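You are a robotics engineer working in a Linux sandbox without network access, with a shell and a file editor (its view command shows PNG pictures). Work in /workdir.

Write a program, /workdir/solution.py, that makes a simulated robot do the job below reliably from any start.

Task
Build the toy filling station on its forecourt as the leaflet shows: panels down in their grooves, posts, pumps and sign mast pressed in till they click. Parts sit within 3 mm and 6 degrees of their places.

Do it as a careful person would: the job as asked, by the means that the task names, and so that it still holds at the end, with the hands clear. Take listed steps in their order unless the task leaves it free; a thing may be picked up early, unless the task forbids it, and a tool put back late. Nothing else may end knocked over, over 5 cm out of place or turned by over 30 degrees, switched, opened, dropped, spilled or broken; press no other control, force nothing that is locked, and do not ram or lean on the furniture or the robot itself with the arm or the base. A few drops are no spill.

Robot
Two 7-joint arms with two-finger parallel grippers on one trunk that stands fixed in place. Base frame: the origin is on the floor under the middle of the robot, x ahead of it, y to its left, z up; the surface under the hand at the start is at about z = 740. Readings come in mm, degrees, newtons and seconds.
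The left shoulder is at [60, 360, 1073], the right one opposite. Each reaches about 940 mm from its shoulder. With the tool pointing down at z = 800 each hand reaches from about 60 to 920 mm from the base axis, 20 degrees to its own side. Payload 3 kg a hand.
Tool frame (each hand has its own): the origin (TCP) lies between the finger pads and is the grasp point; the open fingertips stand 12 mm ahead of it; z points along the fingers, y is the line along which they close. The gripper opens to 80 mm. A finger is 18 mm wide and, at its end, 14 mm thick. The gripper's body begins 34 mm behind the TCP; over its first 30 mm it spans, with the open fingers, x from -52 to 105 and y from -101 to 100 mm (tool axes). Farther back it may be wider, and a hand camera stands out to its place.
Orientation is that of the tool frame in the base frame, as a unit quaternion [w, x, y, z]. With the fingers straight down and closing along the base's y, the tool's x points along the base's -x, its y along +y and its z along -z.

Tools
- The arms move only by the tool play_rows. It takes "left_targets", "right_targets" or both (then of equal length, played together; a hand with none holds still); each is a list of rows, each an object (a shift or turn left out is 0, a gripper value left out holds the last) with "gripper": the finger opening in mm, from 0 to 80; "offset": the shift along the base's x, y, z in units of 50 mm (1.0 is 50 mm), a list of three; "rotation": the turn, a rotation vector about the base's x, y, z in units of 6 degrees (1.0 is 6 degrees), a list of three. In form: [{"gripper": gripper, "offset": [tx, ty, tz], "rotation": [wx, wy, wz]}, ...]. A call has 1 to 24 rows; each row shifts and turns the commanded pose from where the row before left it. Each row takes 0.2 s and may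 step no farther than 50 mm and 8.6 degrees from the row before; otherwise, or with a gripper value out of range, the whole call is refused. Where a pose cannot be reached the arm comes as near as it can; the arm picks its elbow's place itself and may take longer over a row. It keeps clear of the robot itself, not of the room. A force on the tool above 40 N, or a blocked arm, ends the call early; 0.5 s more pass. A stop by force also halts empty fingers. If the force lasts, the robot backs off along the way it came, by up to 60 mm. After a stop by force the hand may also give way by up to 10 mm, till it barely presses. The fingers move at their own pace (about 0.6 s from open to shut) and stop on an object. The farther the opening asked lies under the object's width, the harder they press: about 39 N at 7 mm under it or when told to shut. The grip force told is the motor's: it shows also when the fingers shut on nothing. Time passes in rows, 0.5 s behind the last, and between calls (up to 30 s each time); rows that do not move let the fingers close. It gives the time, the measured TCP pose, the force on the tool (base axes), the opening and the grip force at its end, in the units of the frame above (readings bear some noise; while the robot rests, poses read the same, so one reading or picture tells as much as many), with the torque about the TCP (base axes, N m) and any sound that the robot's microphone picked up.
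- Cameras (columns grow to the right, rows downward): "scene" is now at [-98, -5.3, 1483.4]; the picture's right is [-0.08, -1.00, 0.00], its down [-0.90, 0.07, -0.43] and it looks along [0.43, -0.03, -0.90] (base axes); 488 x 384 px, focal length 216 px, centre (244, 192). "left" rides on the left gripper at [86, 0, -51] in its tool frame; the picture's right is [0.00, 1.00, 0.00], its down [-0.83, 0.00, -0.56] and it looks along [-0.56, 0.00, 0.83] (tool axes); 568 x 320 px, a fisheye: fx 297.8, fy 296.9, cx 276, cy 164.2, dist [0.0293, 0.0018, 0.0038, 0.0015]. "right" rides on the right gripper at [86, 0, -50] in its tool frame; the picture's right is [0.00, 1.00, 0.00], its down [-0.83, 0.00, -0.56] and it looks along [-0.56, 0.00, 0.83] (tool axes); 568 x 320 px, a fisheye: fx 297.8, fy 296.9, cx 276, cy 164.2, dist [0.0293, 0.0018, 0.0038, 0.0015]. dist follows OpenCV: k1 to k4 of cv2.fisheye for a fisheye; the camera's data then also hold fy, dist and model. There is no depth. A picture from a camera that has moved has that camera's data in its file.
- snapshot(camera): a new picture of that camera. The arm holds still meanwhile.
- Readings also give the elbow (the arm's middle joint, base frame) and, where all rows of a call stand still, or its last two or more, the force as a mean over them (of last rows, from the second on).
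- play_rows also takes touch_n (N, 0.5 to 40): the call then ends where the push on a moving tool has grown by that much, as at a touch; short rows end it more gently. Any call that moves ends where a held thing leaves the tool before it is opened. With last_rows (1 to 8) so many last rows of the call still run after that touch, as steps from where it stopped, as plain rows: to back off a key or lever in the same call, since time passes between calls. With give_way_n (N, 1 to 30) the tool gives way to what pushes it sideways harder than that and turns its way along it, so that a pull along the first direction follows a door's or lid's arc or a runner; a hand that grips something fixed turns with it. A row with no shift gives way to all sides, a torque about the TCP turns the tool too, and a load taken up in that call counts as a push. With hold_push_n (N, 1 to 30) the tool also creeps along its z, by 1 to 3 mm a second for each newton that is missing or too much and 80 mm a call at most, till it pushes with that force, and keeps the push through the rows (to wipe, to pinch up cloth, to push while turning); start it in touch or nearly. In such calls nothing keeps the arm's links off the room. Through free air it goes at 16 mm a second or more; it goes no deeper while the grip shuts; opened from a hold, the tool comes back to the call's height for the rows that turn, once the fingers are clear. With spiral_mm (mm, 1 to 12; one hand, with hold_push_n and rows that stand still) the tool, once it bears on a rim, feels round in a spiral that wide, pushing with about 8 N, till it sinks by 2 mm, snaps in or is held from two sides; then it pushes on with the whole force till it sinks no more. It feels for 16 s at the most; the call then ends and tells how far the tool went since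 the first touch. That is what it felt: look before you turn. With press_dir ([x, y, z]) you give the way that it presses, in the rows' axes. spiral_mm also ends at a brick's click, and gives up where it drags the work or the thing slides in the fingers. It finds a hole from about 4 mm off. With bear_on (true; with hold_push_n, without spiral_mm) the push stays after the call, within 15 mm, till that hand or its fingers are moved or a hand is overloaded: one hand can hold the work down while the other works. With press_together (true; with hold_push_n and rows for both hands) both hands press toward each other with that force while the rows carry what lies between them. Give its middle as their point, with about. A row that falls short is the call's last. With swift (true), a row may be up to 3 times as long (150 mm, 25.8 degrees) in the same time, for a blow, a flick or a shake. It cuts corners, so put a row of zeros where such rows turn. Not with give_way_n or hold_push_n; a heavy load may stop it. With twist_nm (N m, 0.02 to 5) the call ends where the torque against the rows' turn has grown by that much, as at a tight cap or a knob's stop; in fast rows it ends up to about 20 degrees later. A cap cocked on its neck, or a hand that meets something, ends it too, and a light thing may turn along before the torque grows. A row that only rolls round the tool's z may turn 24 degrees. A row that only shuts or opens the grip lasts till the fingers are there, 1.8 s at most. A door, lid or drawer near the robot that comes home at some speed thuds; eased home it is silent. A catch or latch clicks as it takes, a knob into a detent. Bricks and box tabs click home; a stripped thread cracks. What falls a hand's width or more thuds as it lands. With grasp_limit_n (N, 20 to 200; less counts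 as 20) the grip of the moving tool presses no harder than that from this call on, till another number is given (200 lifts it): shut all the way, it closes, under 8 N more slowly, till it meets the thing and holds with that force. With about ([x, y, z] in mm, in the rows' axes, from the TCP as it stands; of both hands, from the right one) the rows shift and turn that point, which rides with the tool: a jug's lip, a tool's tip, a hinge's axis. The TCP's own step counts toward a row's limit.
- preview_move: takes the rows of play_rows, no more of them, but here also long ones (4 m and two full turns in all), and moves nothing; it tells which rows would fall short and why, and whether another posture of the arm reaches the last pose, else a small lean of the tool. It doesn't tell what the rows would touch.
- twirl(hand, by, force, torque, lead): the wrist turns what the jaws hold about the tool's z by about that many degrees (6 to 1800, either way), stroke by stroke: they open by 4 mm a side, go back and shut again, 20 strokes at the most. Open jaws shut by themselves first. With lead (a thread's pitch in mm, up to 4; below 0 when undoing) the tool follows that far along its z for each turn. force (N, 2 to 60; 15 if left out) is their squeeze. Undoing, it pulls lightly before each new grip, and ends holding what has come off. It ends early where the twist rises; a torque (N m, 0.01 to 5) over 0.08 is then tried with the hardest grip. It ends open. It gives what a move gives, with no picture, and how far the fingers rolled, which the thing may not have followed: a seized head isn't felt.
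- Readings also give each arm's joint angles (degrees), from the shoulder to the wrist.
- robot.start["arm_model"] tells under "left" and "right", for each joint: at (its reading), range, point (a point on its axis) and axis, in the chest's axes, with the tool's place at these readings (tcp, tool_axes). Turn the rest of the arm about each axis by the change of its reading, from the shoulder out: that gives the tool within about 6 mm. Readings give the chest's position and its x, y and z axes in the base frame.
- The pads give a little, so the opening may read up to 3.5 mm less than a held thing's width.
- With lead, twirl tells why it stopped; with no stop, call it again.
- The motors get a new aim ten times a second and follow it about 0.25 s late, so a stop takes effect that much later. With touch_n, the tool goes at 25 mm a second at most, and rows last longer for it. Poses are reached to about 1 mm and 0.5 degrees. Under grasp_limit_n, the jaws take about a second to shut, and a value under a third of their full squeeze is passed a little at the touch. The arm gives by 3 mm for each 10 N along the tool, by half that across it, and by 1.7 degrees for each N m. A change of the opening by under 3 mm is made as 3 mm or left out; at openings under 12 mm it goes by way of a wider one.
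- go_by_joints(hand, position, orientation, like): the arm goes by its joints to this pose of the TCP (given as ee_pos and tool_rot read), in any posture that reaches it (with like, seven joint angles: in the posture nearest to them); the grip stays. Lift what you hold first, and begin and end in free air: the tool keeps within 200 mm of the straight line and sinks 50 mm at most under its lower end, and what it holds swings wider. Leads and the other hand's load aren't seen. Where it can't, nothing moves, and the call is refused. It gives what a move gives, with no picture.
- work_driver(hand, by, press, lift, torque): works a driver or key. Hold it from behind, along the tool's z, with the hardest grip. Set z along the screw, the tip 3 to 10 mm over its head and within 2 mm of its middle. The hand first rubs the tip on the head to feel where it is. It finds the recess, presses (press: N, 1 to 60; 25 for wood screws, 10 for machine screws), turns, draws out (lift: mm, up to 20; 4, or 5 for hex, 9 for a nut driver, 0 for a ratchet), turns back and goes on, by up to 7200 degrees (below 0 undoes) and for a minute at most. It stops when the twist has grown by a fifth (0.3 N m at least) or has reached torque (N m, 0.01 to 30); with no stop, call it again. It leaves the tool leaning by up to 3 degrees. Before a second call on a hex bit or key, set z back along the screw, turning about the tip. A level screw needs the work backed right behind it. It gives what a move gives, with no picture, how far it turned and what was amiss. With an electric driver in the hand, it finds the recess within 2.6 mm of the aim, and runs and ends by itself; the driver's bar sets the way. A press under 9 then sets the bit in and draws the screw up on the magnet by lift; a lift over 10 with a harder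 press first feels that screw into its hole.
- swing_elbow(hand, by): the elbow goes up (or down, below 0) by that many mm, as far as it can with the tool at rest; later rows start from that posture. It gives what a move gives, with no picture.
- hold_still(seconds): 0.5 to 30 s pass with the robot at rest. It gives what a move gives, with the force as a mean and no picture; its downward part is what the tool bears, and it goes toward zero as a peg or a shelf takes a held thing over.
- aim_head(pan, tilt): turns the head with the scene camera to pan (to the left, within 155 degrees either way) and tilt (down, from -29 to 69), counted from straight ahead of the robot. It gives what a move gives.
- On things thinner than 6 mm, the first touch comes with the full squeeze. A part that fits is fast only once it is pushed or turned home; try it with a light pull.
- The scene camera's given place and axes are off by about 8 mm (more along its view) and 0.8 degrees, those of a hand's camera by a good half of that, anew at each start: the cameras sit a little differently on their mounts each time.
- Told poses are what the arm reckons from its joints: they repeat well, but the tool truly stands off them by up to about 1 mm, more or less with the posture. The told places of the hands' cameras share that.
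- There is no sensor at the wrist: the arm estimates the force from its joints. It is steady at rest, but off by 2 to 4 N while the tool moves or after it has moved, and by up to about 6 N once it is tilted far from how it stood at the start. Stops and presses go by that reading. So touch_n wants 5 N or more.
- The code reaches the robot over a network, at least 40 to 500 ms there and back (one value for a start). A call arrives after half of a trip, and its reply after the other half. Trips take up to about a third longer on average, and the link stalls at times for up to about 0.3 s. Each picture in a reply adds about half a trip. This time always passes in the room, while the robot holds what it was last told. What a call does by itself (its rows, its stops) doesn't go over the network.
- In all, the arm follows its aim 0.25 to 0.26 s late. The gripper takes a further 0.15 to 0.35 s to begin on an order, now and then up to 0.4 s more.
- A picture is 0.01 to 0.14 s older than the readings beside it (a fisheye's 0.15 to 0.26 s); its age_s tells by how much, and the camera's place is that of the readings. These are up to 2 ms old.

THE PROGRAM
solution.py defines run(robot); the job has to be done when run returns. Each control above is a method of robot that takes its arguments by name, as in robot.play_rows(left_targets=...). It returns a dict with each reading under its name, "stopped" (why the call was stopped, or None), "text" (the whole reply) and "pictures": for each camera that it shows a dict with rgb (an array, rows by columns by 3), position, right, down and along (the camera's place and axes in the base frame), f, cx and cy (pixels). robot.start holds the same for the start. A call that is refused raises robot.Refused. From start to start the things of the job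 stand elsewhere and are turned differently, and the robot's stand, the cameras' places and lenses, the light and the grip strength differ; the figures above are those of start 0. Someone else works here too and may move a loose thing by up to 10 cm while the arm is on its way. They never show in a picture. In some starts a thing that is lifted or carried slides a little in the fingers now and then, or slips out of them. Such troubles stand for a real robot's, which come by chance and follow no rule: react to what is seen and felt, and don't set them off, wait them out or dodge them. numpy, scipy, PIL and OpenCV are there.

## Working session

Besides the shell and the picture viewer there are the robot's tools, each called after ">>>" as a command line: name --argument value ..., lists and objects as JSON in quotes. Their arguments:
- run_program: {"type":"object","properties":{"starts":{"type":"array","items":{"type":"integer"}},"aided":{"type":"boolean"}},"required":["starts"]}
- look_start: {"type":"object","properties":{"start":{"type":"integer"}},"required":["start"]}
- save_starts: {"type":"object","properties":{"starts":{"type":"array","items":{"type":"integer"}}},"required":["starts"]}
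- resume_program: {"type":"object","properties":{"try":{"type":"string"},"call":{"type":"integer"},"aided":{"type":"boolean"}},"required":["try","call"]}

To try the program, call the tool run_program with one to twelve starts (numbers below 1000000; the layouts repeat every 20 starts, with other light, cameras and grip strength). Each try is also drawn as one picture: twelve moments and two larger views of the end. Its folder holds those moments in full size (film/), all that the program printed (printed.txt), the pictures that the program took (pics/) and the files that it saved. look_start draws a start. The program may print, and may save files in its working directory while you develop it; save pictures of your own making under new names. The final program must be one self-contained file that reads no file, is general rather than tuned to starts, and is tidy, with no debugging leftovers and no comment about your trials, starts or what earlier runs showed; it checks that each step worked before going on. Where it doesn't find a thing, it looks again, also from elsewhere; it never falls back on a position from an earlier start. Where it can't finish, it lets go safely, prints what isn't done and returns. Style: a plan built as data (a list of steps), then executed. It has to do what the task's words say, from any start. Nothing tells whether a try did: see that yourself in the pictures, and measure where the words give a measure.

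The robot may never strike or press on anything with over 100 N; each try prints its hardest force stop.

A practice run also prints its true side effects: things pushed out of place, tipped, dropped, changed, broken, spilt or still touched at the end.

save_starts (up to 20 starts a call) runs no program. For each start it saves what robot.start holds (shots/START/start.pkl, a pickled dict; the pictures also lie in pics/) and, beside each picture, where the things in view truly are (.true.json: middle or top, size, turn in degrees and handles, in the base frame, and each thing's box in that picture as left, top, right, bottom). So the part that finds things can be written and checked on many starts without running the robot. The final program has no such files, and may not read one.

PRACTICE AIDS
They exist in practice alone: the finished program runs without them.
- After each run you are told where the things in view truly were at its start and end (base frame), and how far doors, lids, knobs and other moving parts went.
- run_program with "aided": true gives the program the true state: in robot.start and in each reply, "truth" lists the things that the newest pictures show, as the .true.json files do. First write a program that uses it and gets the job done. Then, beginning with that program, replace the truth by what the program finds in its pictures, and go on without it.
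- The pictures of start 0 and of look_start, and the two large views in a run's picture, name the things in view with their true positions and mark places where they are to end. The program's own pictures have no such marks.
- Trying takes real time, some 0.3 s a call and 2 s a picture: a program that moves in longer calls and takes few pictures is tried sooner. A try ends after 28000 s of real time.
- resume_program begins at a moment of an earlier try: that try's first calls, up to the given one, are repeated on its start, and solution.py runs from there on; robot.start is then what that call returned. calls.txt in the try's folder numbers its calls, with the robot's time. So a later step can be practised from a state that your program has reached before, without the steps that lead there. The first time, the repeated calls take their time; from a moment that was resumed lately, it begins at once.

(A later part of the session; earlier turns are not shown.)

```bash
cd /workdir && wc -l src/*.py && cat src/a_geom.py src/b_shapes.py src/c_fit.py
```

```text
   73 src/a_geom.py
  212 src/b_shapes.py
  250 src/c_fit.py
  118 src/d_find.py
  118 src/e_parts.py
  238 src/f_arm.py
  270 src/g_site.py
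  198 src/h_route.py
  214 src/i_job.py
 1691 total
"""Builds the toy filling station as its leaflet shows.

The parts are found by fitting their shapes to the hand cameras' pictures. Grips and
hand-overs are chosen with a model of the arms and hands, and every step is checked.
Lengths are in mm, angles in degrees; a pose is a 4 x 4 matrix.
"""
import contextlib
import functools
import itertools

import cv2
import numpy as np
from scipy.spatial import ConvexHull
from scipy.spatial.transform import Rotation

inv = np.linalg.inv
norm = np.linalg.norm


# ---------------------------------------------------------------- poses

def pose(place=(0, 0, 0), axes=np.eye(3)):
    T = np.eye(4)
    T[:3, :3], T[:3, 3] = axes, place
    return T


def shift(x=0.0, y=0.0, z=0.0):
    return pose((x, y, z))


def twist(v):
    return pose(v[:3], Rotation.from_rotvec(np.radians(v[3:])).as_matrix())


def turn(axis, angle):
    return twist(np.eye(6)[3 + "xyz".index(axis)] * angle)


def rotvec(axes):
    return np.degrees(Rotation.from_matrix(axes[:3, :3]).as_rotvec())


def apply(T, points):
    return np.asarray(points, float) @ T[:3, :3].T + T[:3, 3]


def unit(v):
    return v / (norm(v, axis=-1, keepdims=True) + 1e-12)


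def apart(A, B):
    """Distance and angle between two poses."""
    return norm(A[:3, 3] - B[:3, 3]), norm(rotvec(A @ inv(B)))


def between(A, B, share):
    axes = Rotation.from_rotvec(np.radians(rotvec(B @ inv(A))) * share).as_matrix()
    return pose(A[:3, 3] + share * (B[:3, 3] - A[:3, 3]), axes @ A[:3, :3])


def heading(T):
    return np.degrees(np.arctan2(T[1, 0], T[0, 0]))


def lean(tool):
    """How far the fingers point away from straight down."""
    return np.degrees(np.arccos(np.clip(-tool[2, 2], -1, 1)))


DOWN = turn("y", 180)


# ---------------------------------------------------------------- shapes of the kit

def box(x, y, z):
    """Corners of a box; a single number stands for a span about zero."""
    spans = [(-s / 2, s / 2) if np.isscalar(s) else s for s in (x, y, z)]
    return np.array(list(itertools.product(*spans)), float)


def prism(outline, low, high):
    return np.array([(x, y, z) for x, y in outline for z in (low, high)], float)


def rectangle(x, y, width, depth):
    return [(x + i * width / 2, y + j * depth / 2) for i, j in ((-1, -1), (1, -1), (1, 1), (-1, 1))]


def circle(x, y, radius, sides=12):
    return [(x + radius * np.cos(a), y + radius * np.sin(a))
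            for a in (np.arange(sides) + 0.5) * 2 * np.pi / sides]


def planes_of(corners):
    return np.unique(np.round(ConvexHull(corners).equations, 5) + 0.0, axis=0)


class Shape:
    """A rigid thing: convex pieces that take up room, and edges that show in a picture."""

    def __init__(self, spacing=2.0):
        self.spacing = spacing
        self.pieces, self.planes, self.lines, self.skin = [], [], [], []

    def solid(self, corners, colour=None, rounded=0.0):
        """Adds a convex piece; without a colour its edges are not looked for."""
        planes = planes_of(corners)
        self.pieces.append(corners)
        self.planes.append(planes)
        on = np.abs(corners @ planes[:, :3].T + planes[:, 3]) < 0.01
        for i, j in itertools.combinations(range(len(planes)), 2):
            ends = corners[on[:, i] & on[:, j]]
            if len(ends) == 2:
                self.skin.append(np.linspace(*ends, 2 + int(norm(ends[1] - ends[0]) / self.spacing / 3)))
                if colour:
                    self.lines.append((*ends, planes[i, :3], planes[j, :3], rounded, colour))
        return self

    def mark(self, outline, face, colour):
        """Adds a flat outline, given anticlockwise in the xy plane of the pose face."""
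        points = apply(face, [(x, y, 0) for x, y in outline])
        for a, b in zip(points, np.roll(points, -1, axis=0)):
            self.lines.append((a, b, face[:3, 2], np.cross(unit(b - a), face[:3, 2]), -1.0, colour))
        return self

    def finish(self):
        self.faces = np.array([np.resize(p, (max(map(len, self.planes)), 4)) for p in self.planes])
        rows = []
        for index, (a, b, first, second, rounded, colour) in enumerate(self.lines):
            length = norm(b - a)
            margin = min(1.0 + max(rounded, 0), length / 2)
            for s in np.linspace(margin, length - margin, max(1, round((length - margin) / self.spacing))):
                rows.append((a + unit(b - a) * s, unit(b - a), first, second, rounded, colour,
                             index + 1 if length > 3 else 0))
        if rows:
            point, _, first, second, rounded, _, _ = columns = [np.array(c) for c in zip(*rows)]
            aside = 0.2 * (first - second) + 0.05 * (first + second) * -1
            joint = (rounded >= 0) & ((self.distance(point + aside) < 0)
                                      | (self.distance(point - 0.1 * (first + second) - aside) < 0))
            (self.point, self.tangent, self.first, self.second,
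             self.rounded, self.colour, self.line) = [c[~joint] for c in columns]
        self.corners, self.skin = np.vstack(self.pieces), np.unique(np.vstack(self.skin), axis=0)
        self.middle = (self.corners.min(0) + self.corners.max(0)) / 2
        self.radius = norm(self.corners - self.middle, axis=1).max()
        return self

    def heights(self, points):
        """How far the points lie outside each face, by piece, face and point."""
        return self.faces[..., :3] @ np.transpose(points) + self.faces[..., 3:]

    def distance(self, points):
        """A lower bound of each point's distance to the shape; negative inside."""
        return self.heights(points).max(1).min(0)

    def hides(self, points, eye):
        """Tells which points have the shape between them and the eye."""
        start, end = self.heights(points), self.heights([eye])
        cross = start / (start - end + 1e-9)
        enter = np.where(start > 0, np.where(end > 0, 2.0, cross), 0.0).max(1)
        leave = np.where((start <= 0) & (end > 0), cross, 1.0).min(1)
        return (enter < leave).any(0)


# The forecourt's frame lies in the middle of its top: x to the ramp's end, y from the road
# to the back. A part's frame lies where it meets what it stands on, with the same axes.
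SLAB, BOARD = 14.0, 8.0
BOARD_SIZE, BOARD_MIDDLE = (860, 340), (20, -15)
WALL, ELBOW_ROOM = box((610, 700), 1000, (-SLAB - BOARD, 700)), 495.0
POST_HEIGHT, PEG, PIN = 69.0, 9.7, 8.0
POST_HOLES = [(-102, 76), (-30, 76), (-102, 4), (-30, 4)]
MAST_HOLE, RED_HOLE, GREEN_HOLE = (86, 72), (30, 22), (86, 22)
TAB_Y = -41.9
POST_HOLDERS = [(-185 - 55 * i, -95) for i in range(4)]
PANEL_HOLDERS = [(-210, 80), (-310, -5), (-210, -5)]
FRONT, BACK = turn("x", 90), turn("z", 180) @ turn("x", 90)


def forecourt_shape():
    shape = Shape(3.0).solid(box(229.8, 179.9, (-SLAB, 0)), "grey")
    shape.solid(prism([(114.9, TAB_Y - 9.6), (126.3, TAB_Y - 15.4), (126.3, TAB_Y + 15.4),
                       (114.9, TAB_Y + 9.6)], -SLAB, 0), "grey")
    shape.lines = [line for line in shape.lines if line[0][2] == line[1][2] == 0]
    for x, y in POST_HOLES + [MAST_HOLE]:
        shape.mark(rectangle(x, y, 10.55, 10.55), pose(), "dark")
    for x, y in (RED_HOLE, GREEN_HOLE):
        shape.mark(rectangle(x, y, 16.6, 8.6), pose(), "dark")
    for i in range(6):
        shape.mark(rectangle(-93.6 + 37.64 * i, -43.65, 23.1, 3.9), shift(z=0.4), "light")
    return shape.finish()


def holders_shape():
    """The sockets, clips and corner brackets on the kit's board."""
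    shape = Shape()
    for x, y in POST_HOLDERS:
        shape.solid(box(21, 21, (-SLAB, -3)) + (x, y, 0))
    for (x, y), side in itertools.product(PANEL_HOLDERS, (-22, 22)):
        shape.solid(box(12, 19, (-SLAB, 2)) + (x + side, y, 0))
    for x, y, width, depth in ((245, 96, 21, 21), (245, -101, 27, 19), (315, -101, 27, 19)):
        shape.solid(box(width, depth, (-SLAB, -3)) + (x, y, 0))
    for x, y in rectangle(0, 0, 219, 169):
        shape.solid(box(21, 21, (-SLAB, -6)) + (x, y, 0))
    return shape.finish()


def post_shape():
    shape = Shape().solid(box(10, 10, (-PEG, 0)), "grey").solid(box(8, 8, (0, POST_HEIGHT)))
    for x, y in rectangle(0, 0, 10.45, 10.45):
        shape.solid(box(5.6, 5.6, (0, POST_HEIGHT)) + (x, y, 0), "grey")
    return shape.solid(box(6.2, 6.2, (POST_HEIGHT - 2, POST_HEIGHT + PIN)), "grey", 3.0).finish()


def panel_shape(colour, opening=0.0, sill=0.0, lintel=0.0):
    shape = Shape()
    for x, z in (((-31.4, -opening / 2), (0, 68.8)), ((opening / 2, 31.4), (0, 68.8)),
                 (opening, (0, sill)), (opening, (lintel, 68.8))):
        if x and z[1]:
            shape.solid(box(x, 4, z), colour)
    return shape.finish()


def roof_shape():
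    shape = Shape(3.0).solid(box(92, 92, (0, 8)), "red").solid(box(53.8, 15.9, (8, 28)), "grey", 1.0)
    for x, y in rectangle(0, 0, 72, 72):
        shape.mark(circle(x, y, 3.7), shift(z=8), "grey")
    return shape.finish()


def mast_shape():
    shape = Shape().solid(box(10, 10, (-PEG, 0)), "yellow").solid(box(13.5, 13.5, (0, 61.8)), "yellow")
    shape.solid(box(39.8, 14.2, (61.8, 95.7)), "yellow", 2.5)
    for side in (FRONT, BACK):
        shape.mark(rectangle(0, 78.8, 34.25, 28.25), side @ shift(z=7.35), "pale")
    return shape.finish()


def pump_shape(colour):
    shape = Shape().solid(box(15.85, 7.95, (-PEG, 0)), colour).solid(box(27.85, 19.7, (0, 53.65)), colour, 2.4)
    for side in (FRONT, BACK):
        shape.mark(rectangle(0, 37.85, 20.15, 22.15), side @ shift(z=10.25), "pale")
    return shape.finish()


def ramp_shape():
    shape = Shape()
    for side in (-1, 1):
        shape.solid(box((0.3, 55.1), (28.05, 31.8), (0, 20)) * (1, side, 1), "yellow")
        shape.solid(prism([(0.1, 11.25), (12.1, 16.8), (12.1, 28.05), (0.1, 28.05)], 0, SLAB) * (1, side, 1), "grey")
    slope = [(x, y, z) for x, z in ((12.1, 0), (49, 0), (12.1, SLAB)) for y in (-28.05, 28.05)]
    return shape.solid(np.array(slope, float), "grey").finish()


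@functools.lru_cache(maxsize=None)
def fingers_shape(gap):
    shape = Shape()
    for side in (-1, 1):
        for corners in (box(18, (0, 15), (-10, 12)),
                        np.vstack([box(18, (3, 15), (-11, -10)), box(21, (8, 27), (-35, -22))])):
            shape.solid((corners + (0, gap / 2, 0)) * (1, side, 1))
    return shape.finish()


def hand_shape():
    """The hand with its camera and wrist, in the tool's frame."""
    shape = Shape(4.0)
    shape.solid(np.vstack([box(38, 196, (-35, -34)), box(48, 206, (-100, -48)), box(62, 90, (-100, -60))]))
    shape.solid(box((-52, -25), 40, (-90, -45)))
    shape.solid(np.vstack([box((71, 106), 34, (-78, -45)), box((25, 26), 14, (-106, -90))]))
    shape.solid(prism(circle(0, 0, 90, 8), -140, -105)).solid(prism(circle(0, 0, 55, 8), -260, -100))
    return shape.finish()


def ground_shape():
    """The table, the kit's board on it and the wall to its right."""
    shape = Shape(100.0).solid(box(2400, 1600, (-SLAB - 60, -SLAB - BOARD))).solid(WALL)
    return shape.solid(box(*BOARD_SIZE, (-SLAB - BOARD, -SLAB)) + (*BOARD_MIDDLE, 0)).finish()


def backdrop_shape():
    """Where the hands do well to keep out: by the wall, and behind the board, where the leaflet stands."""
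    behind = np.vstack([box(900, (175, 480), (-SLAB - BOARD, -SLAB)), box(900, (350, 480), (240, 250))])
    return Shape(20.0).solid(behind).solid(WALL - (15, 0, 0)).finish()


# ---------------------------------------------------------------- fitting shapes to pictures

def tone(rgb, colour):
    """How well pixels show a colour, from 0 to 1."""
    r, g, b = np.moveaxis(rgb, -1, 0)
    top = np.maximum(np.maximum(r, g), b) + 12.0
    if colour == "red":
        value = (r - np.maximum(g, b) - 0.6 * np.maximum(g - b, 0)) / top / 0.36
    elif colour == "green":
        value = (g - np.maximum(r, b)) / top / 0.22
    elif colour == "yellow":
        value = np.minimum(g - b, r - b) / top / 0.3
    elif colour == "blue":
        value = ((b - r) / top - 0.5) / 0.2
    else:
        value = 1.4 - (top - 12.0 - np.minimum(np.minimum(r, g), b)) / top / 0.3
    return np.clip(value, 0.0, 1.0)


class View:
    """One picture with its camera. mount is the camera's true pose in its told one."""

    def __init__(self, picture, mount=np.eye(4)):
        self.rgb = cv2.GaussianBlur(picture["rgb"].astype(np.float32), (0, 0), 0.6)
        u, _, v = np.linalg.svd(np.column_stack([picture[k] for k in ("right", "down", "along")]))
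        self.told = pose(picture["position"], u @ v)
        self.pose = self.told @ mount
        self.focal = np.array([picture["f"], picture.get("fy", picture["f"])])
        self.centre = np.array([picture["cx"], picture["cy"]]) - 0.5
        self.bend = picture.get("dist")
        self.screens = []

    def project(self, points):
        local = (points - self.pose[:3, 3]) @ self.pose[:3, :3]
        if self.bend is None:
            return local[..., :2] / np.maximum(local[..., 2:], 1.0) * self.focal + self.centre
        off = norm(local[..., :2], axis=-1) + 1e-9
        angle = np.arctan2(off, local[..., 2])
        bent = angle * np.polyval([*self.bend[::-1], 1.0], angle ** 2)
        return local[..., :2] * (bent / off)[..., None] * self.focal + self.centre

    def on_level(self, pixel, height):
        """The point at this height that a pixel shows."""
        flat = (pixel - self.centre) / self.focal
        angle = np.arctan(norm(flat)) if self.bend is None else norm(flat)
        for _ in range(0 if self.bend is None else 4):
            angle = norm(flat) / np.polyval([*self.bend[::-1], 1.0], angle ** 2)
        ray = self.pose[:3, :3] @ [*unit(flat) * np.sin(angle), np.cos(angle)]
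        return self.pose[:3, 3] + ray * (height - self.pose[2, 3]) / min(ray[2], -0.05)

    def inside(self, pixels, border=3):
        limit = np.array(self.rgb.shape[1::-1]) - 1 - border
        return np.all((pixels > border) & (pixels < limit), axis=-1)

    def sample(self, pixels):
        pixels = pixels.astype(np.float32)
        return cv2.remap(self.rgb, pixels[..., 0], pixels[..., 1], cv2.INTER_CUBIC,
                         borderMode=cv2.BORDER_REPLICATE)

    def open_to(self, points, bodies):
        """Tells which points lie in the picture with none of the bodies before them."""
        seen = self.inside(self.project(points))
        seen[seen] = in_sight(points[seen], self.pose[:3, 3], bodies)
        return seen

    def shows(self, body, others):
        """Tells whether most of a body is in the picture, and near enough to be made out."""
        points = apply(body.pose, body.shape.skin)
        seen = self.open_to(points + (0, 0, 1), [*self.screens, *others])
        return norm(body.middle - self.pose[:3, 3]) < 380 and seen.mean() > 0.7


class Body:
    """A shape at a pose."""

    def __init__(self, shape, at):
        self.shape, self.pose = shape, at

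    @property
    def middle(self):
        return apply(self.pose, self.shape.middle)

    @property
    def corners(self):
        return apply(self.pose, self.shape.corners)


def in_sight(points, eye, bodies):
    """Tells which points have none of the bodies between them and the eye."""
    seen = np.ones(len(points), bool)
    for body in bodies:
        if seen.any():
            back = inv(body.pose)
            seen[seen] = ~body.shape.hides(apply(back, points[seen]), apply(back, eye))
    return seen


def clearance(bodies, others, enough=30.0):
    """The least distance between two sets of bodies, as far as it is under enough."""
    least = enough
    for one, two in itertools.product(bodies, others):
        for a, b in ((one, two), (two, one)):
            if norm(a.middle - b.middle) < a.shape.radius + b.shape.radius + least:
                points = apply(inv(b.pose) @ a.pose, a.shape.skin)
                near = (points > b.shape.corners.min(0) - least) & (points < b.shape.corners.max(0) + least)
                least = b.shape.distance(points[near.all(1)]).min(initial=least)
    return least


def visible_edges(view, body, bodies):
    """Points on the body's edges that the view shows, in the body's frame."""
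    s = body.shape
    sight = unit(apply(inv(body.pose), view.pose[:3, 3]) - s.point)
    one, two = (s.first * sight).sum(1), (s.second * sight).sum(1)
    flat = s.rounded < 0
    outline = ~flat & ((one > 0) != (two > 0))
    crease = (s.rounded == 0) & (one > 0.15) & (two > 0.15)
    outward = unit(np.cross(s.tangent, sight))
    side = np.where(flat[:, None], s.second, s.first + s.second)
    outward *= np.sign((outward * side).sum(1))[:, None]
    point = s.point + np.maximum(s.rounded, 0)[:, None] * (outward - s.first - s.second)
    end_on = np.abs((s.tangent * sight).sum(1)) > 0.93
    index = np.flatnonzero((outline | crease | (flat & (one > 0.25))) & ~end_on)
    probe = point + np.where(flat[:, None], 0.3 * s.first + 0.7 * s.second, 0.6 * outward + 0.3 * sight)
    probe += np.maximum(s.rounded, 0)[:, None] * outward * 0.5
    index = index[view.open_to(apply(body.pose, probe[index]), bodies)]
    pixel, along, beyond = (view.project(apply(body.pose, (point + 0.5 * way)[index]))
                            for way in (0, s.tangent, outward))
    across = unit(along - pixel)[:, ::-1] * (1, -1)
    across *= np.sign((across * (beyond - pixel)).sum(1))[:, None]
    return dict(point=point[index], pixel=pixel, across=across, line=s.line[index],
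                span=2 * s.spacing * norm(along - pixel, axis=1),
                colour=np.where(crease[index], "crease", s.colour[index]))


def find_edges(view, body, bodies, reach):
    """Looks for each visible edge point within reach pixels, across the edge."""
    edges = visible_edges(view, body, [*view.screens, *bodies])
    pixel, across = edges["pixel"], edges["across"]
    if not len(pixel):
        return None
    along = across[:, ::-1] * (1, -1)
    steps = np.arange(-reach - 2.5, reach + 2.6, 0.5)
    track = pixel[:, None] + steps[:, None] * across[:, None]
    profile = sum(view.sample(track + k * along[:, None]) for k in (-1, 0, 1)) / 3
    inner, outer = profile[:, :-8], profile[:, 8:]
    change = profile[:, 5:-3] - profile[:, 3:-5]
    steps = steps[4:-4]
    strength = norm(change, axis=2)
    gate = np.ones_like(strength)
    for colour in set(edges["colour"]):
        rows = edges["colour"] == colour
        contrast = (outer[rows] - inner[rows]).sum(2) / ((outer[rows] + inner[rows]).sum(2) + 40)
        if colour == "dark":
            gate[rows] = np.clip(contrast * 6, 0, 1) * (change[rows].sum(2) > 0)
        elif colour == "light":
            gate[rows] = np.clip(-contrast * 12, 0, 1) * (change[rows].sum(2) < 0)
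        elif colour not in ("crease", "grey"):
            gate[rows] = np.clip(1.5 * (tone(inner[rows], colour) - tone(outer[rows], colour)), 0, 1)
    middle = strength[:, 1:-1]
    peak = (middle >= strength[:, :-2]) & (middle > strength[:, 2:]) & (gate[:, 1:-1] > 0.2)
    score = peak * np.sqrt(middle) * gate[:, 1:-1] * np.exp(-(steps[1:-1] / reach) ** 2)
    rows, best = np.arange(len(score)), score.argmax(1) + 1
    before, top, after = (strength[rows, best + k] for k in (-1, 0, 1))
    offset = steps[best] + 0.25 * (before - after) / np.minimum(before - 2 * top + after, -1e-6)
    found = (score.max(1) > 0) & (top > 7)
    offset = np.where(found, offset, 0.0)
    share = 1 / np.bincount(edges["line"])[edges["line"]] + edges["span"] / 30
    quality = found * np.clip(top / 25, 0, 1) * np.where(edges["colour"] == "crease", 0.5, 1.0)
    edges.update(pixel=pixel + offset[:, None] * across, offset=offset, found=found,
                 weight=quality * np.minimum(share, 1.0))
    return edges


class Freedom:
    """Lets bodies or views move together in a fit, by about sigma along and about a frame's axes.

    Without a frame each one moves in its own. shift is how far the fit has moved them.
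    """

    def __init__(self, things, sigma, frame=None):
        self.things, self.sigma, self.shift = things, np.array(sigma, float), np.zeros(6)
        self.frames = {} if frame is None else {thing: inv(thing.pose) @ frame for thing in things}

    def move(self, step):
        self.shift += step
        for thing in self.things:
            frame = self.frames.get(thing, np.eye(4))
            thing.pose = thing.pose @ frame @ twist(step) @ inv(frame)

    def effect(self, thing, points, slope):
        frame = thing.pose @ self.frames.get(thing, np.eye(4))
        arm, push = apply(inv(frame), points), slope @ frame[:3, :3]
        return np.hstack([push, np.radians(np.cross(arm, push))])


def fit(views, bodies, freedoms, reaches=(6, 3, 2), others=()):
    """Moves what is free until the bodies' edges lie on those in the pictures.

    Gives each body's agreement.
    """
    everything = [*bodies, *others]
    prior = np.concatenate([np.maximum(f.sigma, 1e-4) for f in freedoms]) ** -2.0
    for reach in reaches:
        matches = [(v, b, find_edges(v, b, everything, reach)) for v in views for b in bodies]
        matches = [m for m in matches if m[2]]
        for scale in np.array([0.8, 0.5, 0.3, 0.25]) * reach:
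            moved = np.concatenate([f.shift for f in freedoms])
            matrix, vector = np.diag(prior), -prior * moved
            for view, body, e in matches:
                points = apply(body.pose, e["point"])
                pixel = view.project(points)
                e["miss"] = ((e["pixel"] - pixel) * e["across"]).sum(1)
                slope = np.stack([((view.project(points + 0.1 * d) - pixel) * e["across"]).sum(1) / 0.1
                                  for d in np.eye(3)], axis=1)
                J = np.zeros((len(points), len(prior)))
                for i, f in enumerate(freedoms):
                    if body in f.things:
                        J[:, 6 * i:6 * i + 6] += f.effect(body, points, slope)
                    if view in f.things:
                        J[:, 6 * i:6 * i + 6] -= f.effect(view, points, slope)
                weight = e["weight"] / (1 + (e["miss"] / scale) ** 2) ** 2 / (0.15 * reach) ** 2
                matrix += J.T @ (J * weight[:, None])
                vector += J.T @ (e["miss"] * weight)
            for f, step in zip(freedoms, np.linalg.solve(matrix, vector).reshape(-1, 6)):
                f.move(step)
    return [agreement([e for _, b, e in matches if b is body]) for body in bodies]


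def agreement(matches):
    """How well the edges that should show lie on edges in the pictures, from 0 to 1, and their number.

    A short edge counts nearly as much as a long one, since only the ends show a lengthwise shift.
    """
    near = np.concatenate([[], *(e["found"] * np.exp(-e["miss"] ** 2 / 1.5) for e in matches)])
    weight = np.concatenate([[], *((e["colour"] != "crease") / np.bincount(e["line"])[e["line"]] ** 0.8
                                   for e in matches)])
    return near @ weight / max(weight.sum(), 1e-6), np.count_nonzero(weight)


def best_fit(views, body, starts, sigma, reaches, others=(), frame=None):
    """Fits the body from several starting poses, leaves it at the best and gives that one's agreement."""
    tries = []
    for body.pose in starts:
        share, count = fit(views, [body], [Freedom([body], sigma, frame)], reaches, others)[0]
        tries.append((share * count / (count + 8), body.pose))
    share, body.pose = max(tries, key=lambda t: t[0])
    return share
```

```bash
cd /workdir && cat src/d_find.py src/e_parts.py src/f_arm.py
```

```text
# ---------------------------------------------------------------- finding things in pictures

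def rough_forecourt(view, height):
    """Finds the grey forecourt on its blue board. Gives its pose and how alike the picture is."""
    step, half = 5.0, 100
    x, y = np.meshgrid(np.arange(-300, 1500, step), np.arange(-900, 900, step))
    pixels = view.project(np.dstack([x, y, np.full_like(x, height)]))
    red, _, blue = np.moveaxis(view.sample(pixels), -1, 0)
    blueness = (np.clip((blue - red) / (blue + 20), 0.0, 0.4) * view.inside(pixels)).astype(np.float32)
    grid = np.dstack([*np.meshgrid(*[np.arange(-half, half + 1) * step] * 2), np.zeros((2 * half + 1,) * 2)])
    tries = []
    for angle in range(-150, -29, 3):
        local = apply(turn("z", -angle), grid)[..., :2]
        beyond = (np.abs(local - BOARD_MIDDLE) - np.divide(BOARD_SIZE, 2)).max(2)
        slab = (np.abs(local) < (115, 90)).all(2)
        kinds = (slab, (beyond < 0) & ~slab, (beyond >= 0) & (beyond < 40))
        template = sum(weight * kind / kind.sum() for weight, kind in zip((-0.5, 1.0, -0.5), kinds))
        scores = cv2.matchTemplate(blueness, template.astype(np.float32), cv2.TM_CCORR)
        _, score, _, (column, row) = cv2.minMaxLoc(scores)
        at = row + half, column + half
        tries.append((score / 0.3, shift(x[at], y[at], height) @ turn("z", angle)))
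    return max(tries, key=lambda t: t[0])


class Finder:
    """Finds where in a picture a part's edges could lie, leaving out what is known."""

    REACH = 28

    def __init__(self, view, part, known, ground):
        self.view, self.part, self.ground = view, part, ground
        self.grey = part.colour == "grey"
        free = np.ones(view.rgb.shape[:2], np.float32)
        for body in [*view.screens, *(other for other in known if self.grey or other.colour == part.colour)]:
            if view.inside(view.project(body.middle), -60):
                for piece in body.shape.pieces:
                    corners = view.project(apply(body.pose, piece)).round().astype(np.int32)
                    cv2.fillConvexPoly(free, cv2.convexHull(corners), 0)
        free = cv2.erode(free, np.ones((7, 7)))
        image = view.rgb / 12 if self.grey else 5 * tone(view.rgb, part.colour)[..., None]
        down, right = np.gradient(image, axis=(0, 1))
        maps = []
        for angle in np.arange(16) * np.pi / 8:
            across, along = np.cos(angle) * right + np.sin(angle) * down, np.cos(angle) * down - np.sin(angle) * right
            fall = norm(across, axis=2) if self.grey else -across[..., 0]
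            clear = (np.clip(fall - norm(along, axis=2), 0, 1) * free).astype(np.float32)
            clear = cv2.GaussianBlur(cv2.dilate(clear, np.ones((3, 3))), (0, 0), 1.0)
            maps.append(np.pad(clear - 0.5 * cv2.blur(clear, (21, 21)), self.REACH))
        maps = np.array(maps)
        self.windows = np.lib.stride_tricks.sliding_window_view(maps, (2 * self.REACH + 1,) * 2, (1, 2))
        self.busy = (maps.max(0) > 0.4)[self.REACH:, self.REACH:]

    def spots(self):
        """Places all over the picture, as far as they are near and show edges of the part's colour."""
        height, width = self.view.rgb.shape[:2]
        step = 2 * self.REACH
        for top, left in itertools.product(range(0, height - 10, step), range(0, width - 10, step)):
            spot = self.view.on_level(np.add((left, top), self.REACH), self.ground.pose[2, 3])
            near = self.busy[max(top - 20, 0):top + step + 20, max(left - 20, 0):left + step + 20]
            if norm(spot - self.view.pose[:3, 3]) < 450 and near.sum() > 150:
                yield spot

    def scan(self, at):
        """Shifts a pose sideways to where it matches best nearby. Gives the score and that pose."""
        guess = Body(self.part.shape, at)
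        edges = visible_edges(self.view, guess, [guess])
        used = np.flatnonzero(self.grey | (edges["colour"] == self.part.colour))[::2]
        column, row = edges["pixel"][used].round().astype(int).T
        facing = np.round(np.arctan2(*edges["across"][used].T[::-1]) * 8 / np.pi).astype(int) % 16
        weight = np.bincount(edges["line"])[edges["line"][used]].astype(np.float32) ** -0.5
        scores = np.einsum("n,nij->ji", weight, self.windows[facing, row, column, ::2, ::2]) / (weight.sum() + 2)
        best = 2 * np.array(np.unravel_index(scores.argmax(), scores.shape)) - self.REACH
        there = self.view.on_level(self.view.project(guess.middle) + best, guess.middle[2])
        return scores.max(), shift(*(there - guess.middle)) @ at

    def sightings(self, spots, attitudes):
        """The best match near each spot, for each attitude and heading."""
        found = []
        for spot, attitude in itertools.product(spots, attitudes):
            for yaw in range(0, 360 // len(self.part.twins) if abs(attitude[2, 2]) > 0.99 else 360, 8):
                guess = Body(self.part.shape, lay(self.part.shape, turn("z", yaw) @ attitude, spot, self.ground))
                centre = self.view.on_level(self.view.project(spot), guess.middle[2])
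                found.append(self.scan(shift(*(centre - guess.middle)) @ guess.pose))
        return found

    def confirm(self, score, at, eye):
        """Adds this picture's word to a sighting from another eye, and moves it to where the two agree."""
        middle, own_eye = apply(at, self.part.shape.middle), self.view.pose[:3, 3]
        own_score, own = self.scan(at)
        rays = np.column_stack([middle - eye, own_eye - apply(own, self.part.shape.middle)])
        lengths = np.linalg.lstsq(rays, own_eye - eye, rcond=None)[0]
        miss = norm(rays @ lengths - own_eye + eye)
        return score + own_score * np.exp(-(miss / 6) ** 2), shift(*(lengths[0] - 1) * rays[:, 0]) @ at


def likeliest(part, sightings, most):
    """The poses of the best sightings that differ from each other."""
    best = []
    for score, at in sorted(sightings, key=lambda sighting: -sighting[0]):
        if len(best) == most or score < 0.15:
            break
        if not any(part.is_near(at, other, 12, 15) for _, other in best):
            best.append((score, at))
    return best


def on_board(spot, ground):
    return (np.abs(apply(inv(ground.pose), spot)[:2] - BOARD_MIDDLE) < np.divide(BOARD_SIZE, 2)).all()


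def lay(shape, attitude, spot, ground):
    """The pose of a shape in this attitude, on the ground with its middle over the spot."""
    on_slab = (np.abs(apply(inv(ground.pose), spot)[:2]) < (115, 90)).all()
    level = ground.pose[2, 3] - SLAB * (not on_slab) - BOARD * (not on_board(spot, ground))
    middle = apply(attitude, shape.middle)
    return shift(*(spot - middle)[:2], level - (shape.corners @ attitude[2, :3]).min()) @ attitude


# ---------------------------------------------------------------- the parts and the plan

class Grip:
    """A way to hold a part: the tool's pose in the part's frame."""

    def __init__(self, at, width, cost=0.0):
        self.pose, self.width, self.cost = at, width, cost


def all_round(holds):
    """Grips all round each hold: (closing axis, width, middle, how far the tool may stay back, cost)."""
    found = []
    for axis, width, middle, backs, cost in holds:
        for side, angle, back in itertools.product((1, -1), range(0, 360, 10), backs):
            y = side * np.eye(3)["xyz".index(axis)]
            z = apply(turn(axis, angle), np.roll(y, 1))
            at = pose(middle - back * z, np.column_stack([np.cross(y, z), y, z]))
            found.append(Grip(at, width, cost + (back - backs[0]) / 10))
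    return found


class Kind:
    """What parts of one kind have in common.

    lead is how far a part goes down once it has entered its place. grips serve to put it there,
    pinches only to get it out of a tight spot. rests are the attitudes in which it can lie, and
    twins the turns that leave it looking the same.
    """

    def __init__(self, shape, colour, lead, grips, pinches, rests, twins=2, clicks=False):
        self.shape, self.colour, self.lead, self.rests, self.clicks = shape, colour, lead, rests, clicks
        self.grips, self.pinches = all_round(grips), all_round(pinches)
        self.twins = [turn("z", 360 * i / twins) for i in range(twins)]
        self.attitudes = [turn("x", tip) @ turn("z", roll) for tip in np.arange(0, 181, 22.5)
                          for roll in np.arange(0, 360 / twins, 30 / max(np.sin(np.radians(tip)), 0.01))]


UPRIGHT, ON_BACK, ON_SIDE, ON_HEAD = np.eye(4), turn("x", -90), turn("y", 90), turn("x", 180)


def panel(colour, *opening):
    return Kind(panel_shape(colour, *opening), colour, POST_HEIGHT + PIN,
                grips=[("y", 4.0, (0, 0, 60), [0], 0), ("x", 62.8, (0, 0, 18), [10.5], 1)],
                pinches=[*[("x", 62.8, (0, 0, z), [10.5], 0) for z in (6, 34, 50, 62)],
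                         *[("z", 68.8, (x, 0, 34.4), [10.5], 0.5) for x in (-22, 22)],
                         *[("y", 4.0, (x, 0, z), [0], 0) for x in (-24, 24) for z in (9, 34, 60)]],
                rests=[ON_BACK])


def pump(colour):
    sides = (("x", 27.9), ("y", 19.8))
    return Kind(pump_shape(colour), colour, PEG,
                grips=[*[(*side, (0, 0, z), [0, 4, 8], 0) for side in sides for z in (10, 44)],
                       ("z", 63.4, (0, 0, 22), [0, 4, 8], 2)],
                pinches=[(*side, (0, 0, z), [8, 12], 0) for side in sides for z in (4, 27, 50)],
                rests=[ON_BACK, ON_SIDE, ON_HEAD], clicks=True)


POST = Kind(post_shape(), "grey", PEG,
            grips=[(axis, 16.0, (0, 0, z), backs, 0) for axis in "xy" for z, backs in ((59, [0]), (14, [6, 9]))],
            pinches=[(axis, 16.0, (0, 0, z), [6, 11], 0) for axis in "xy" for z in (4, 25, 36, 47, 58, 65)],
            rests=[ON_BACK, UPRIGHT], twins=4, clicks=True)
MAST = Kind(mast_shape(), "yellow", PEG,
            grips=[*[(axis, 13.5, (0, 0, z), [7, 10], 0) for axis in "xy" for z in (6, 17, 28, 39, 50)],
                   ("y", 14.2, (0, 0, 85), [0], 0), ("x", 39.8, (0, 0, 85), [0, 7, 10], 0),
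                   ("x", 39.8, (0, 0, 72), [7, 10], 0)],
            pinches=[("y", 14.2, (x, 0, 79), [0, 7], 0) for x in (-12, 12)],
            rests=[ON_BACK, turn("y", 81), ON_HEAD], clicks=True)
ROOF = Kind(roof_shape(), "red", PIN,
            grips=[("y", 15.9, (0, 0, 18), [4, 7], 0)],
            pinches=[("x", 53.8, (0, 0, 18), [4, 10], 0), *[("y", 15.9, (x, 0, 18), [4, 10], 0) for x in (-18, 18)],
                     *[("z", 8.0, (x, y, 4), [0], 1) for x, y in circle(0, 0, 40, 8)]],
            rests=[UPRIGHT, shift(z=POST_HEIGHT + PIN / 2)])
RAMP = Kind(ramp_shape(), "yellow", SLAB,
            grips=[*[("y", 63.6, (x, 0, 10), [4, 7, 15], cost) for x, cost in ((27, 0), (12, 0.5), (43, 0.5))],
                   *[("x", 54.8, (27.7, y, 10), [4, 7, 15], 3) for y in (-25, 25)]],
            pinches=[("y", 3.8, (43, y, 15), [4], 1) for y in (-29.9, 29.9)],
            rests=[UPRIGHT, ON_HEAD, ON_BACK], twins=1)


class Part(Body):
    """One step of the plan: a part, its place on the forecourt and the holder that it comes in.

    Its pose is None while it isn't known where it is; last is the pose at which it was lost.
    """

    def __init__(self, name, kind, place, holder=None):
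        self.__dict__.update(vars(kind))
        super().__init__(kind.shape, None)
        self.name, self.place, self.holder = name, place, holder
        self.placed, self.last, self.failed = False, None, []
        self.nose, self.top = kind.shape.corners[:, 2].min(), kind.shape.corners[:, 2].max()

    def lose(self):
        self.last, self.pose, self.placed = self.pose, None, False

    def is_near(self, one, other, distance, angle):
        gaps = [apart(one @ twin @ pose(self.shape.middle), other @ pose(self.shape.middle)) for twin in self.twins]
        return any(d < distance and a < angle for d, a in gaps)


def leaflet():
    """The steps in the leaflet's order."""
    wall, window, door = (shift(*holder, -SLAB) for holder in PANEL_HOLDERS)
    return [
        *[Part(f"post {i + 1}", POST, shift(*hole), shift(*holder, -3))
          for i, (hole, holder) in enumerate(zip(POST_HOLES, POST_HOLDERS))],
        Part("yellow wall", panel("yellow"), shift(-66, 76), wall),
        Part("blue window", panel("blue", 42.5, 22.0, 49.8), shift(-102, 40) @ turn("z", 90), window),
        Part("red door", panel("red", 26.7, 0.0, 47.0), shift(-66, 4), door),
        Part("roof", ROOF, shift(-66, 40, POST_HEIGHT)),
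        Part("sign mast", MAST, shift(*MAST_HOLE)),
        Part("red pump", pump("red"), shift(*RED_HOLE)),
        Part("green pump", pump("green"), shift(*GREEN_HOLE)),
        Part("ramp", RAMP, shift(115.5, TAB_Y, -SLAB)),
    ]


# ---------------------------------------------------------------- the arms

class Trouble(Exception):
    """A step did not go as it should."""


class Chain:
    """An arm's joints, from the model that the robot gives."""

    EASY = np.array([20.0, 5.0, 10.0, 125.0, 0.0, 55.0, -45.0])
    LOOSE = np.array([150.0, 150.0, 45.0, 120.0, 150.0, 150.0, 500.0])

    def __init__(self, model, chest):
        self.at = np.array(model["at"])
        self.low, self.high = np.array(model["range"]).T
        self.low[3] = max(self.low[3], 35.0)
        self.elbow_room = (-400.0, 400.0)
        self.points = apply(chest, model["point"])
        self.axes = unit(np.array(model["axis"]) @ chest[:3, :3].T)
        self.tool = chest @ pose(model["tcp"], Rotation.from_matrix(np.transpose(model["tool_axes"])).as_matrix())

    def forward(self, angles):
        """Tool poses, and the joints' points and axes, for rows of joint angles."""
        T, points, axes = np.tile(np.eye(4), (len(angles), 1, 1)), [], []
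        for j, change in enumerate(np.radians(angles - self.at).T):
            points.append(T[:, :3, :3] @ self.points[j] + T[:, :3, 3])
            axes.append(T[:, :3, :3] @ self.axes[j])
            link = np.tile(np.eye(4), (len(angles), 1, 1))
            link[:, :3, :3] = Rotation.from_rotvec(np.outer(change, self.axes[j])).as_matrix()
            link[:, :3, 3] = self.points[j] - link[:, :3, :3] @ self.points[j]
            T = T @ link
        return T @ self.tool, np.stack(points, 1), np.stack(axes, 1)

    def errors(self, targets, angles):
        """How far postures miss their poses, and how awkward they are; each with its slopes."""
        tools, points, axes = self.forward(angles)
        askew = Rotation.from_matrix(targets[:, :3, :3] @ tools[:, :3, :3].transpose(0, 2, 1))
        miss = np.hstack([(targets - tools)[:, :3, 3] / 300, askew.as_rotvec()])
        motion = np.concatenate([np.cross(axes, tools[:, None, :3, 3] - points) / 300, axes], 2)
        near = np.maximum(angles - self.high + 25, 0) + np.minimum(angles - self.low - 25, 0)
        out = points[:, 3, 1:2] - np.clip(points[:, 3, 1:2], *self.elbow_room)
        swing = np.cross(axes, points[:, 3:4] - points)[..., 1] * (np.arange(7) < 3) * (out != 0)
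        strain = np.hstack([(angles - self.EASY) / self.LOOSE + near / 12, out / 20])
        stiffness = np.eye(7) * np.degrees(1 / self.LOOSE + (near != 0) / 12)[..., None]
        return miss, motion, strain, np.concatenate([stiffness, swing[..., None] / 20], 2)

    def settle(self, targets, angles):
        """Joint angles near the given ones that reach the poses, and their cost; inf if none do."""
        for share in np.r_[np.full(30, 0.4), np.zeros(5)]:
            miss, motion, strain, slopes = self.errors(targets, angles)
            J, wish = np.concatenate([300 * motion, slopes], 2), np.hstack([300 * miss, -share * strain])
            step = np.degrees(np.linalg.solve(J @ J.transpose(0, 2, 1), J @ wish[..., None])[..., 0])
            step /= np.maximum(np.abs(step).max(1, keepdims=True) / 25, 1)
            angles = np.clip(angles + step, self.low, self.high)
        return angles, np.where(norm(miss, axis=1) < 0.004, (strain ** 2).sum(1), np.inf)

    def track(self, way, angles):
        """The cost of each posture that the arm takes when rows lead it through the poses."""
        costs = []
        for start, end in itertools.pairwise(way):
            for share in (*np.linspace(0.1, 1, 10), 1):
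                miss, motion, strain, _ = self.errors(between(start, end, share)[None], angles[None])
                angles = np.clip(angles + np.degrees(miss[0] @ np.linalg.pinv(motion[0])), self.low, self.high)
            costs.append((strain ** 2).sum() if norm(miss) < 0.02 else np.inf)
        return costs

    def solve(self, targets):
        """The easiest posture for each pose, and its cost."""
        seeds = np.repeat([self.EASY + np.eye(7)[6] * wrist for wrist in (-90, 90)], len(targets), axis=0)
        angles, cost = self.settle(np.array([*targets, *targets]), seeds)
        best = cost.reshape(2, -1).argmin(0) * len(targets) + np.arange(len(targets))
        return angles[best], cost[best]


HAND = hand_shape()


class Arm:
    """One arm with its gripper and camera, and the part that it holds."""

    def __init__(self, name, robot, readings):
        self.name, self.robot, self.readings = name, robot, readings
        self.side = 1 if name == "left" else -1
        chest = pose(readings["chest position"], np.transpose(readings["chest axes"]))
        self.chain = Chain(robot.start["arm_model"][name], chest)
        self.camera = inv(self.tool) @ View(robot.start["pictures"][name]).told
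        self.mount, self.forecourt = np.eye(4), None
        self.part = self.grip = None

    def read(self, key):
        return np.array(self.readings[f"{self.name}_{key}"], float)

    @property
    def tool(self):
        return pose(self.read("ee_pos"), Rotation.from_quat(np.roll(self.read("tool_rot"), -1)).as_matrix())

    @property
    def gap(self):
        return float(self.read("finger_gap"))

    def bodies(self, tool):
        """The hand, the fingers and what they hold, with the tool at this pose."""
        held = [Body(self.part.shape, tool @ inv(self.grip.pose))] if self.part else []
        return [Body(HAND, tool), Body(fingers_shape(round(self.gap)), tool), *held]

    def is_at(self, target, distance=3.0, angle=2.0):
        return all(np.less(apart(self.tool, target), (distance, angle)))

    def take_in(self, reply):
        """Notes a reply's readings and whether the part is still held. Gives why the call stopped."""
        self.readings.update(reply)
        heard = str(reply.get("heard"))
        self.readings["clicks"] += heard.count("snap") - heard.count("pop")
        if self.part:
            self.part.pose = self.tool @ inv(self.grip.pose)
            if self.gap < max(self.grip.width - 4.5, 1.0):
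                part, self.part = self.part, None
                part.lose()
                raise Trouble("it slipped out of the fingers")
        return reply["stopped"]

    def play(self, rows, **options):
        for first in range(0, len(rows), 24):
            stopped = self.take_in(self.robot.play_rows(**{f"{self.name}_targets": rows[first:first + 24]}, **options))
            if stopped:
                return stopped
        return None

    def rows(self, way, pace, turning):
        rows = []
        for start, end in zip([self.tool, *way], way):
            distance, angle = apart(start, end)
            count = int(max(distance / pace, angle / turning)) + 1
            rows += count * [{"offset": ((end - start)[:3, 3] / count / 50).tolist(),
                              "rotation": (rotvec(end @ inv(start)) / count / 6).tolist()}]
        return rows

    def would_reach(self, way):
        reply = self.robot.preview_move(**{f"{self.name}_targets": self.rows(way, np.inf, np.inf)})
        return "fall short" not in reply["text"]

    def follow(self, way, pace=45.0, rest=0, opening=None, **options):
        """Moves through the poses, at pace mm a row, and then stands still for rest rows."""
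        rows = self.rows(way, pace, 8.0) + rest * [{}]
        if opening is not None:
            rows[0] = {**rows[0], "gripper": float(opening)}
        return self.play(rows, **options)

    def push(self, *shifts, pace=2.0, **options):
        """Shifts the arm's aim by these vectors in turn, whatever holds the tool back."""
        counts = [int(norm(way) / pace) + 1 for way in shifts]
        return self.play([{"offset": (np.asarray(way) / count / 50).tolist()}
                          for way, count in zip(shifts, counts) for _ in range(count)], **options)

    def home_in(self, point, spot):
        """Brings a point of the held part right over a spot.

        The arm does not follow very small steps, so each correction goes by way of a larger one.
        """
        aside = np.array([2.0, 2.0, 0.0])
        for _ in range(10):
            miss = (spot - apply(self.part.pose, point)) * (1, 1, 0)
            if norm(miss) < 0.27:
                break
            self.push(aside, 0.6 * miss - aside, pace=5.0)

    def open(self, opening):
        self.part = None
        self.play([{"gripper": float(opening)}])

    def shut_on(self, part, grip):
        self.play([{"gripper": 0.0}])
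        self.play([{}])
        if not max(grip.width - 4.5, 1.0) <= self.gap <= grip.width + 2.5:
            return False
        self.part, self.grip = part, grip
        return True

    def look(self):
        view = View(self.robot.snapshot(camera=self.name)["pictures"][self.name], self.mount)
        view.tool = view.told @ inv(self.camera)
        view.screens = [Body(fingers_shape(round(self.gap)), view.tool)]
        return view

    def facing(self, spot, distance, yaw, tilt):
        """The tool's pose at which the camera has the spot in the middle of its picture."""
        tool = turn("z", yaw) @ turn("y", tilt) @ DOWN
        camera = tool @ self.camera
        return shift(*(spot - distance * camera[:3, 2] - camera[:3, 3])) @ tool

    def raised(self, tool, ceiling):
        """The pose, lifted if need be till the hand and its load are above the ceiling."""
        return shift(z=max(ceiling - min(b.corners[:, 2].min() for b in self.bodies(tool)), 0)) @ tool

    def travel(self, target, ceiling, opening=None):
        """Goes to a pose: up till all is above the ceiling, across, and down."""
        (posture,), (cost,) = self.chain.solve([target])
        if cost == np.inf:
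            raise Trouble(f"the {self.name} arm can't reach there")
        if not self.is_at(target, 15.0, 10.0):
            start, angles, shares = self.tool, self.read("joint angles"), np.linspace(0, 1, 7)
            turns = self.chain.forward(angles + np.outer(shares[1:-1], posture - angles))[0]
            way = [self.raised(pose(between(start, target, share)[:3, 3], T[:3, :3]), ceiling)
                   for share, T in zip(shares, [start, *turns, target])]
            costs = self.chain.track([start, *way, target], angles)
            easy = costs[-1] < cost + 1.5 and max(costs) < max(costs[0], cost) + 2.5
            if not easy:
                self.follow([self.raised(start, ceiling + 50)])
            if easy or not self.go_by_joints(self.raised(target, ceiling + 50), posture):
                self.follow([way[0], *way])
            if self.readings["stopped"]:
                raise Trouble(f"the {self.name} arm was stopped on its way")
        if self.follow([target], pace=20.0, rest=2, opening=opening) or not self.is_at(target):
            raise Trouble(f"the {self.name} arm did not get there")

    def press(self, force):
        """Presses down till it clicks or the force is reached, and eases off. Tells whether it clicked."""
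        start, aim, clicks = self.tool[2, 3], 0.0, self.readings["clicks"]
        for step in (min(force / 2, 7.0), *[2.0] * 6):
            aim -= step
            if self.push((0, 0, -step)):
                break
            if self.readings["clicks"] > clicks or self.read("ft_force")[2] > force - 2.5:
                break
        if not self.readings["stopped"]:
            self.push((0, 0, self.tool[2, 3] - start - aim - 0.5))
        return self.readings["clicks"] > clicks

    def go_by_joints(self, target, posture):
        """Tells whether the robot took the order."""
        orientation = np.roll(Rotation.from_matrix(target[:3, :3]).as_quat(), 1)
        with contextlib.suppress(self.robot.Refused):
            self.take_in(self.robot.go_by_joints(hand=self.name, position=target[:3, 3].tolist(),
                                                 orientation=orientation.tolist(), like=posture.tolist()))
            return True
        return False
```

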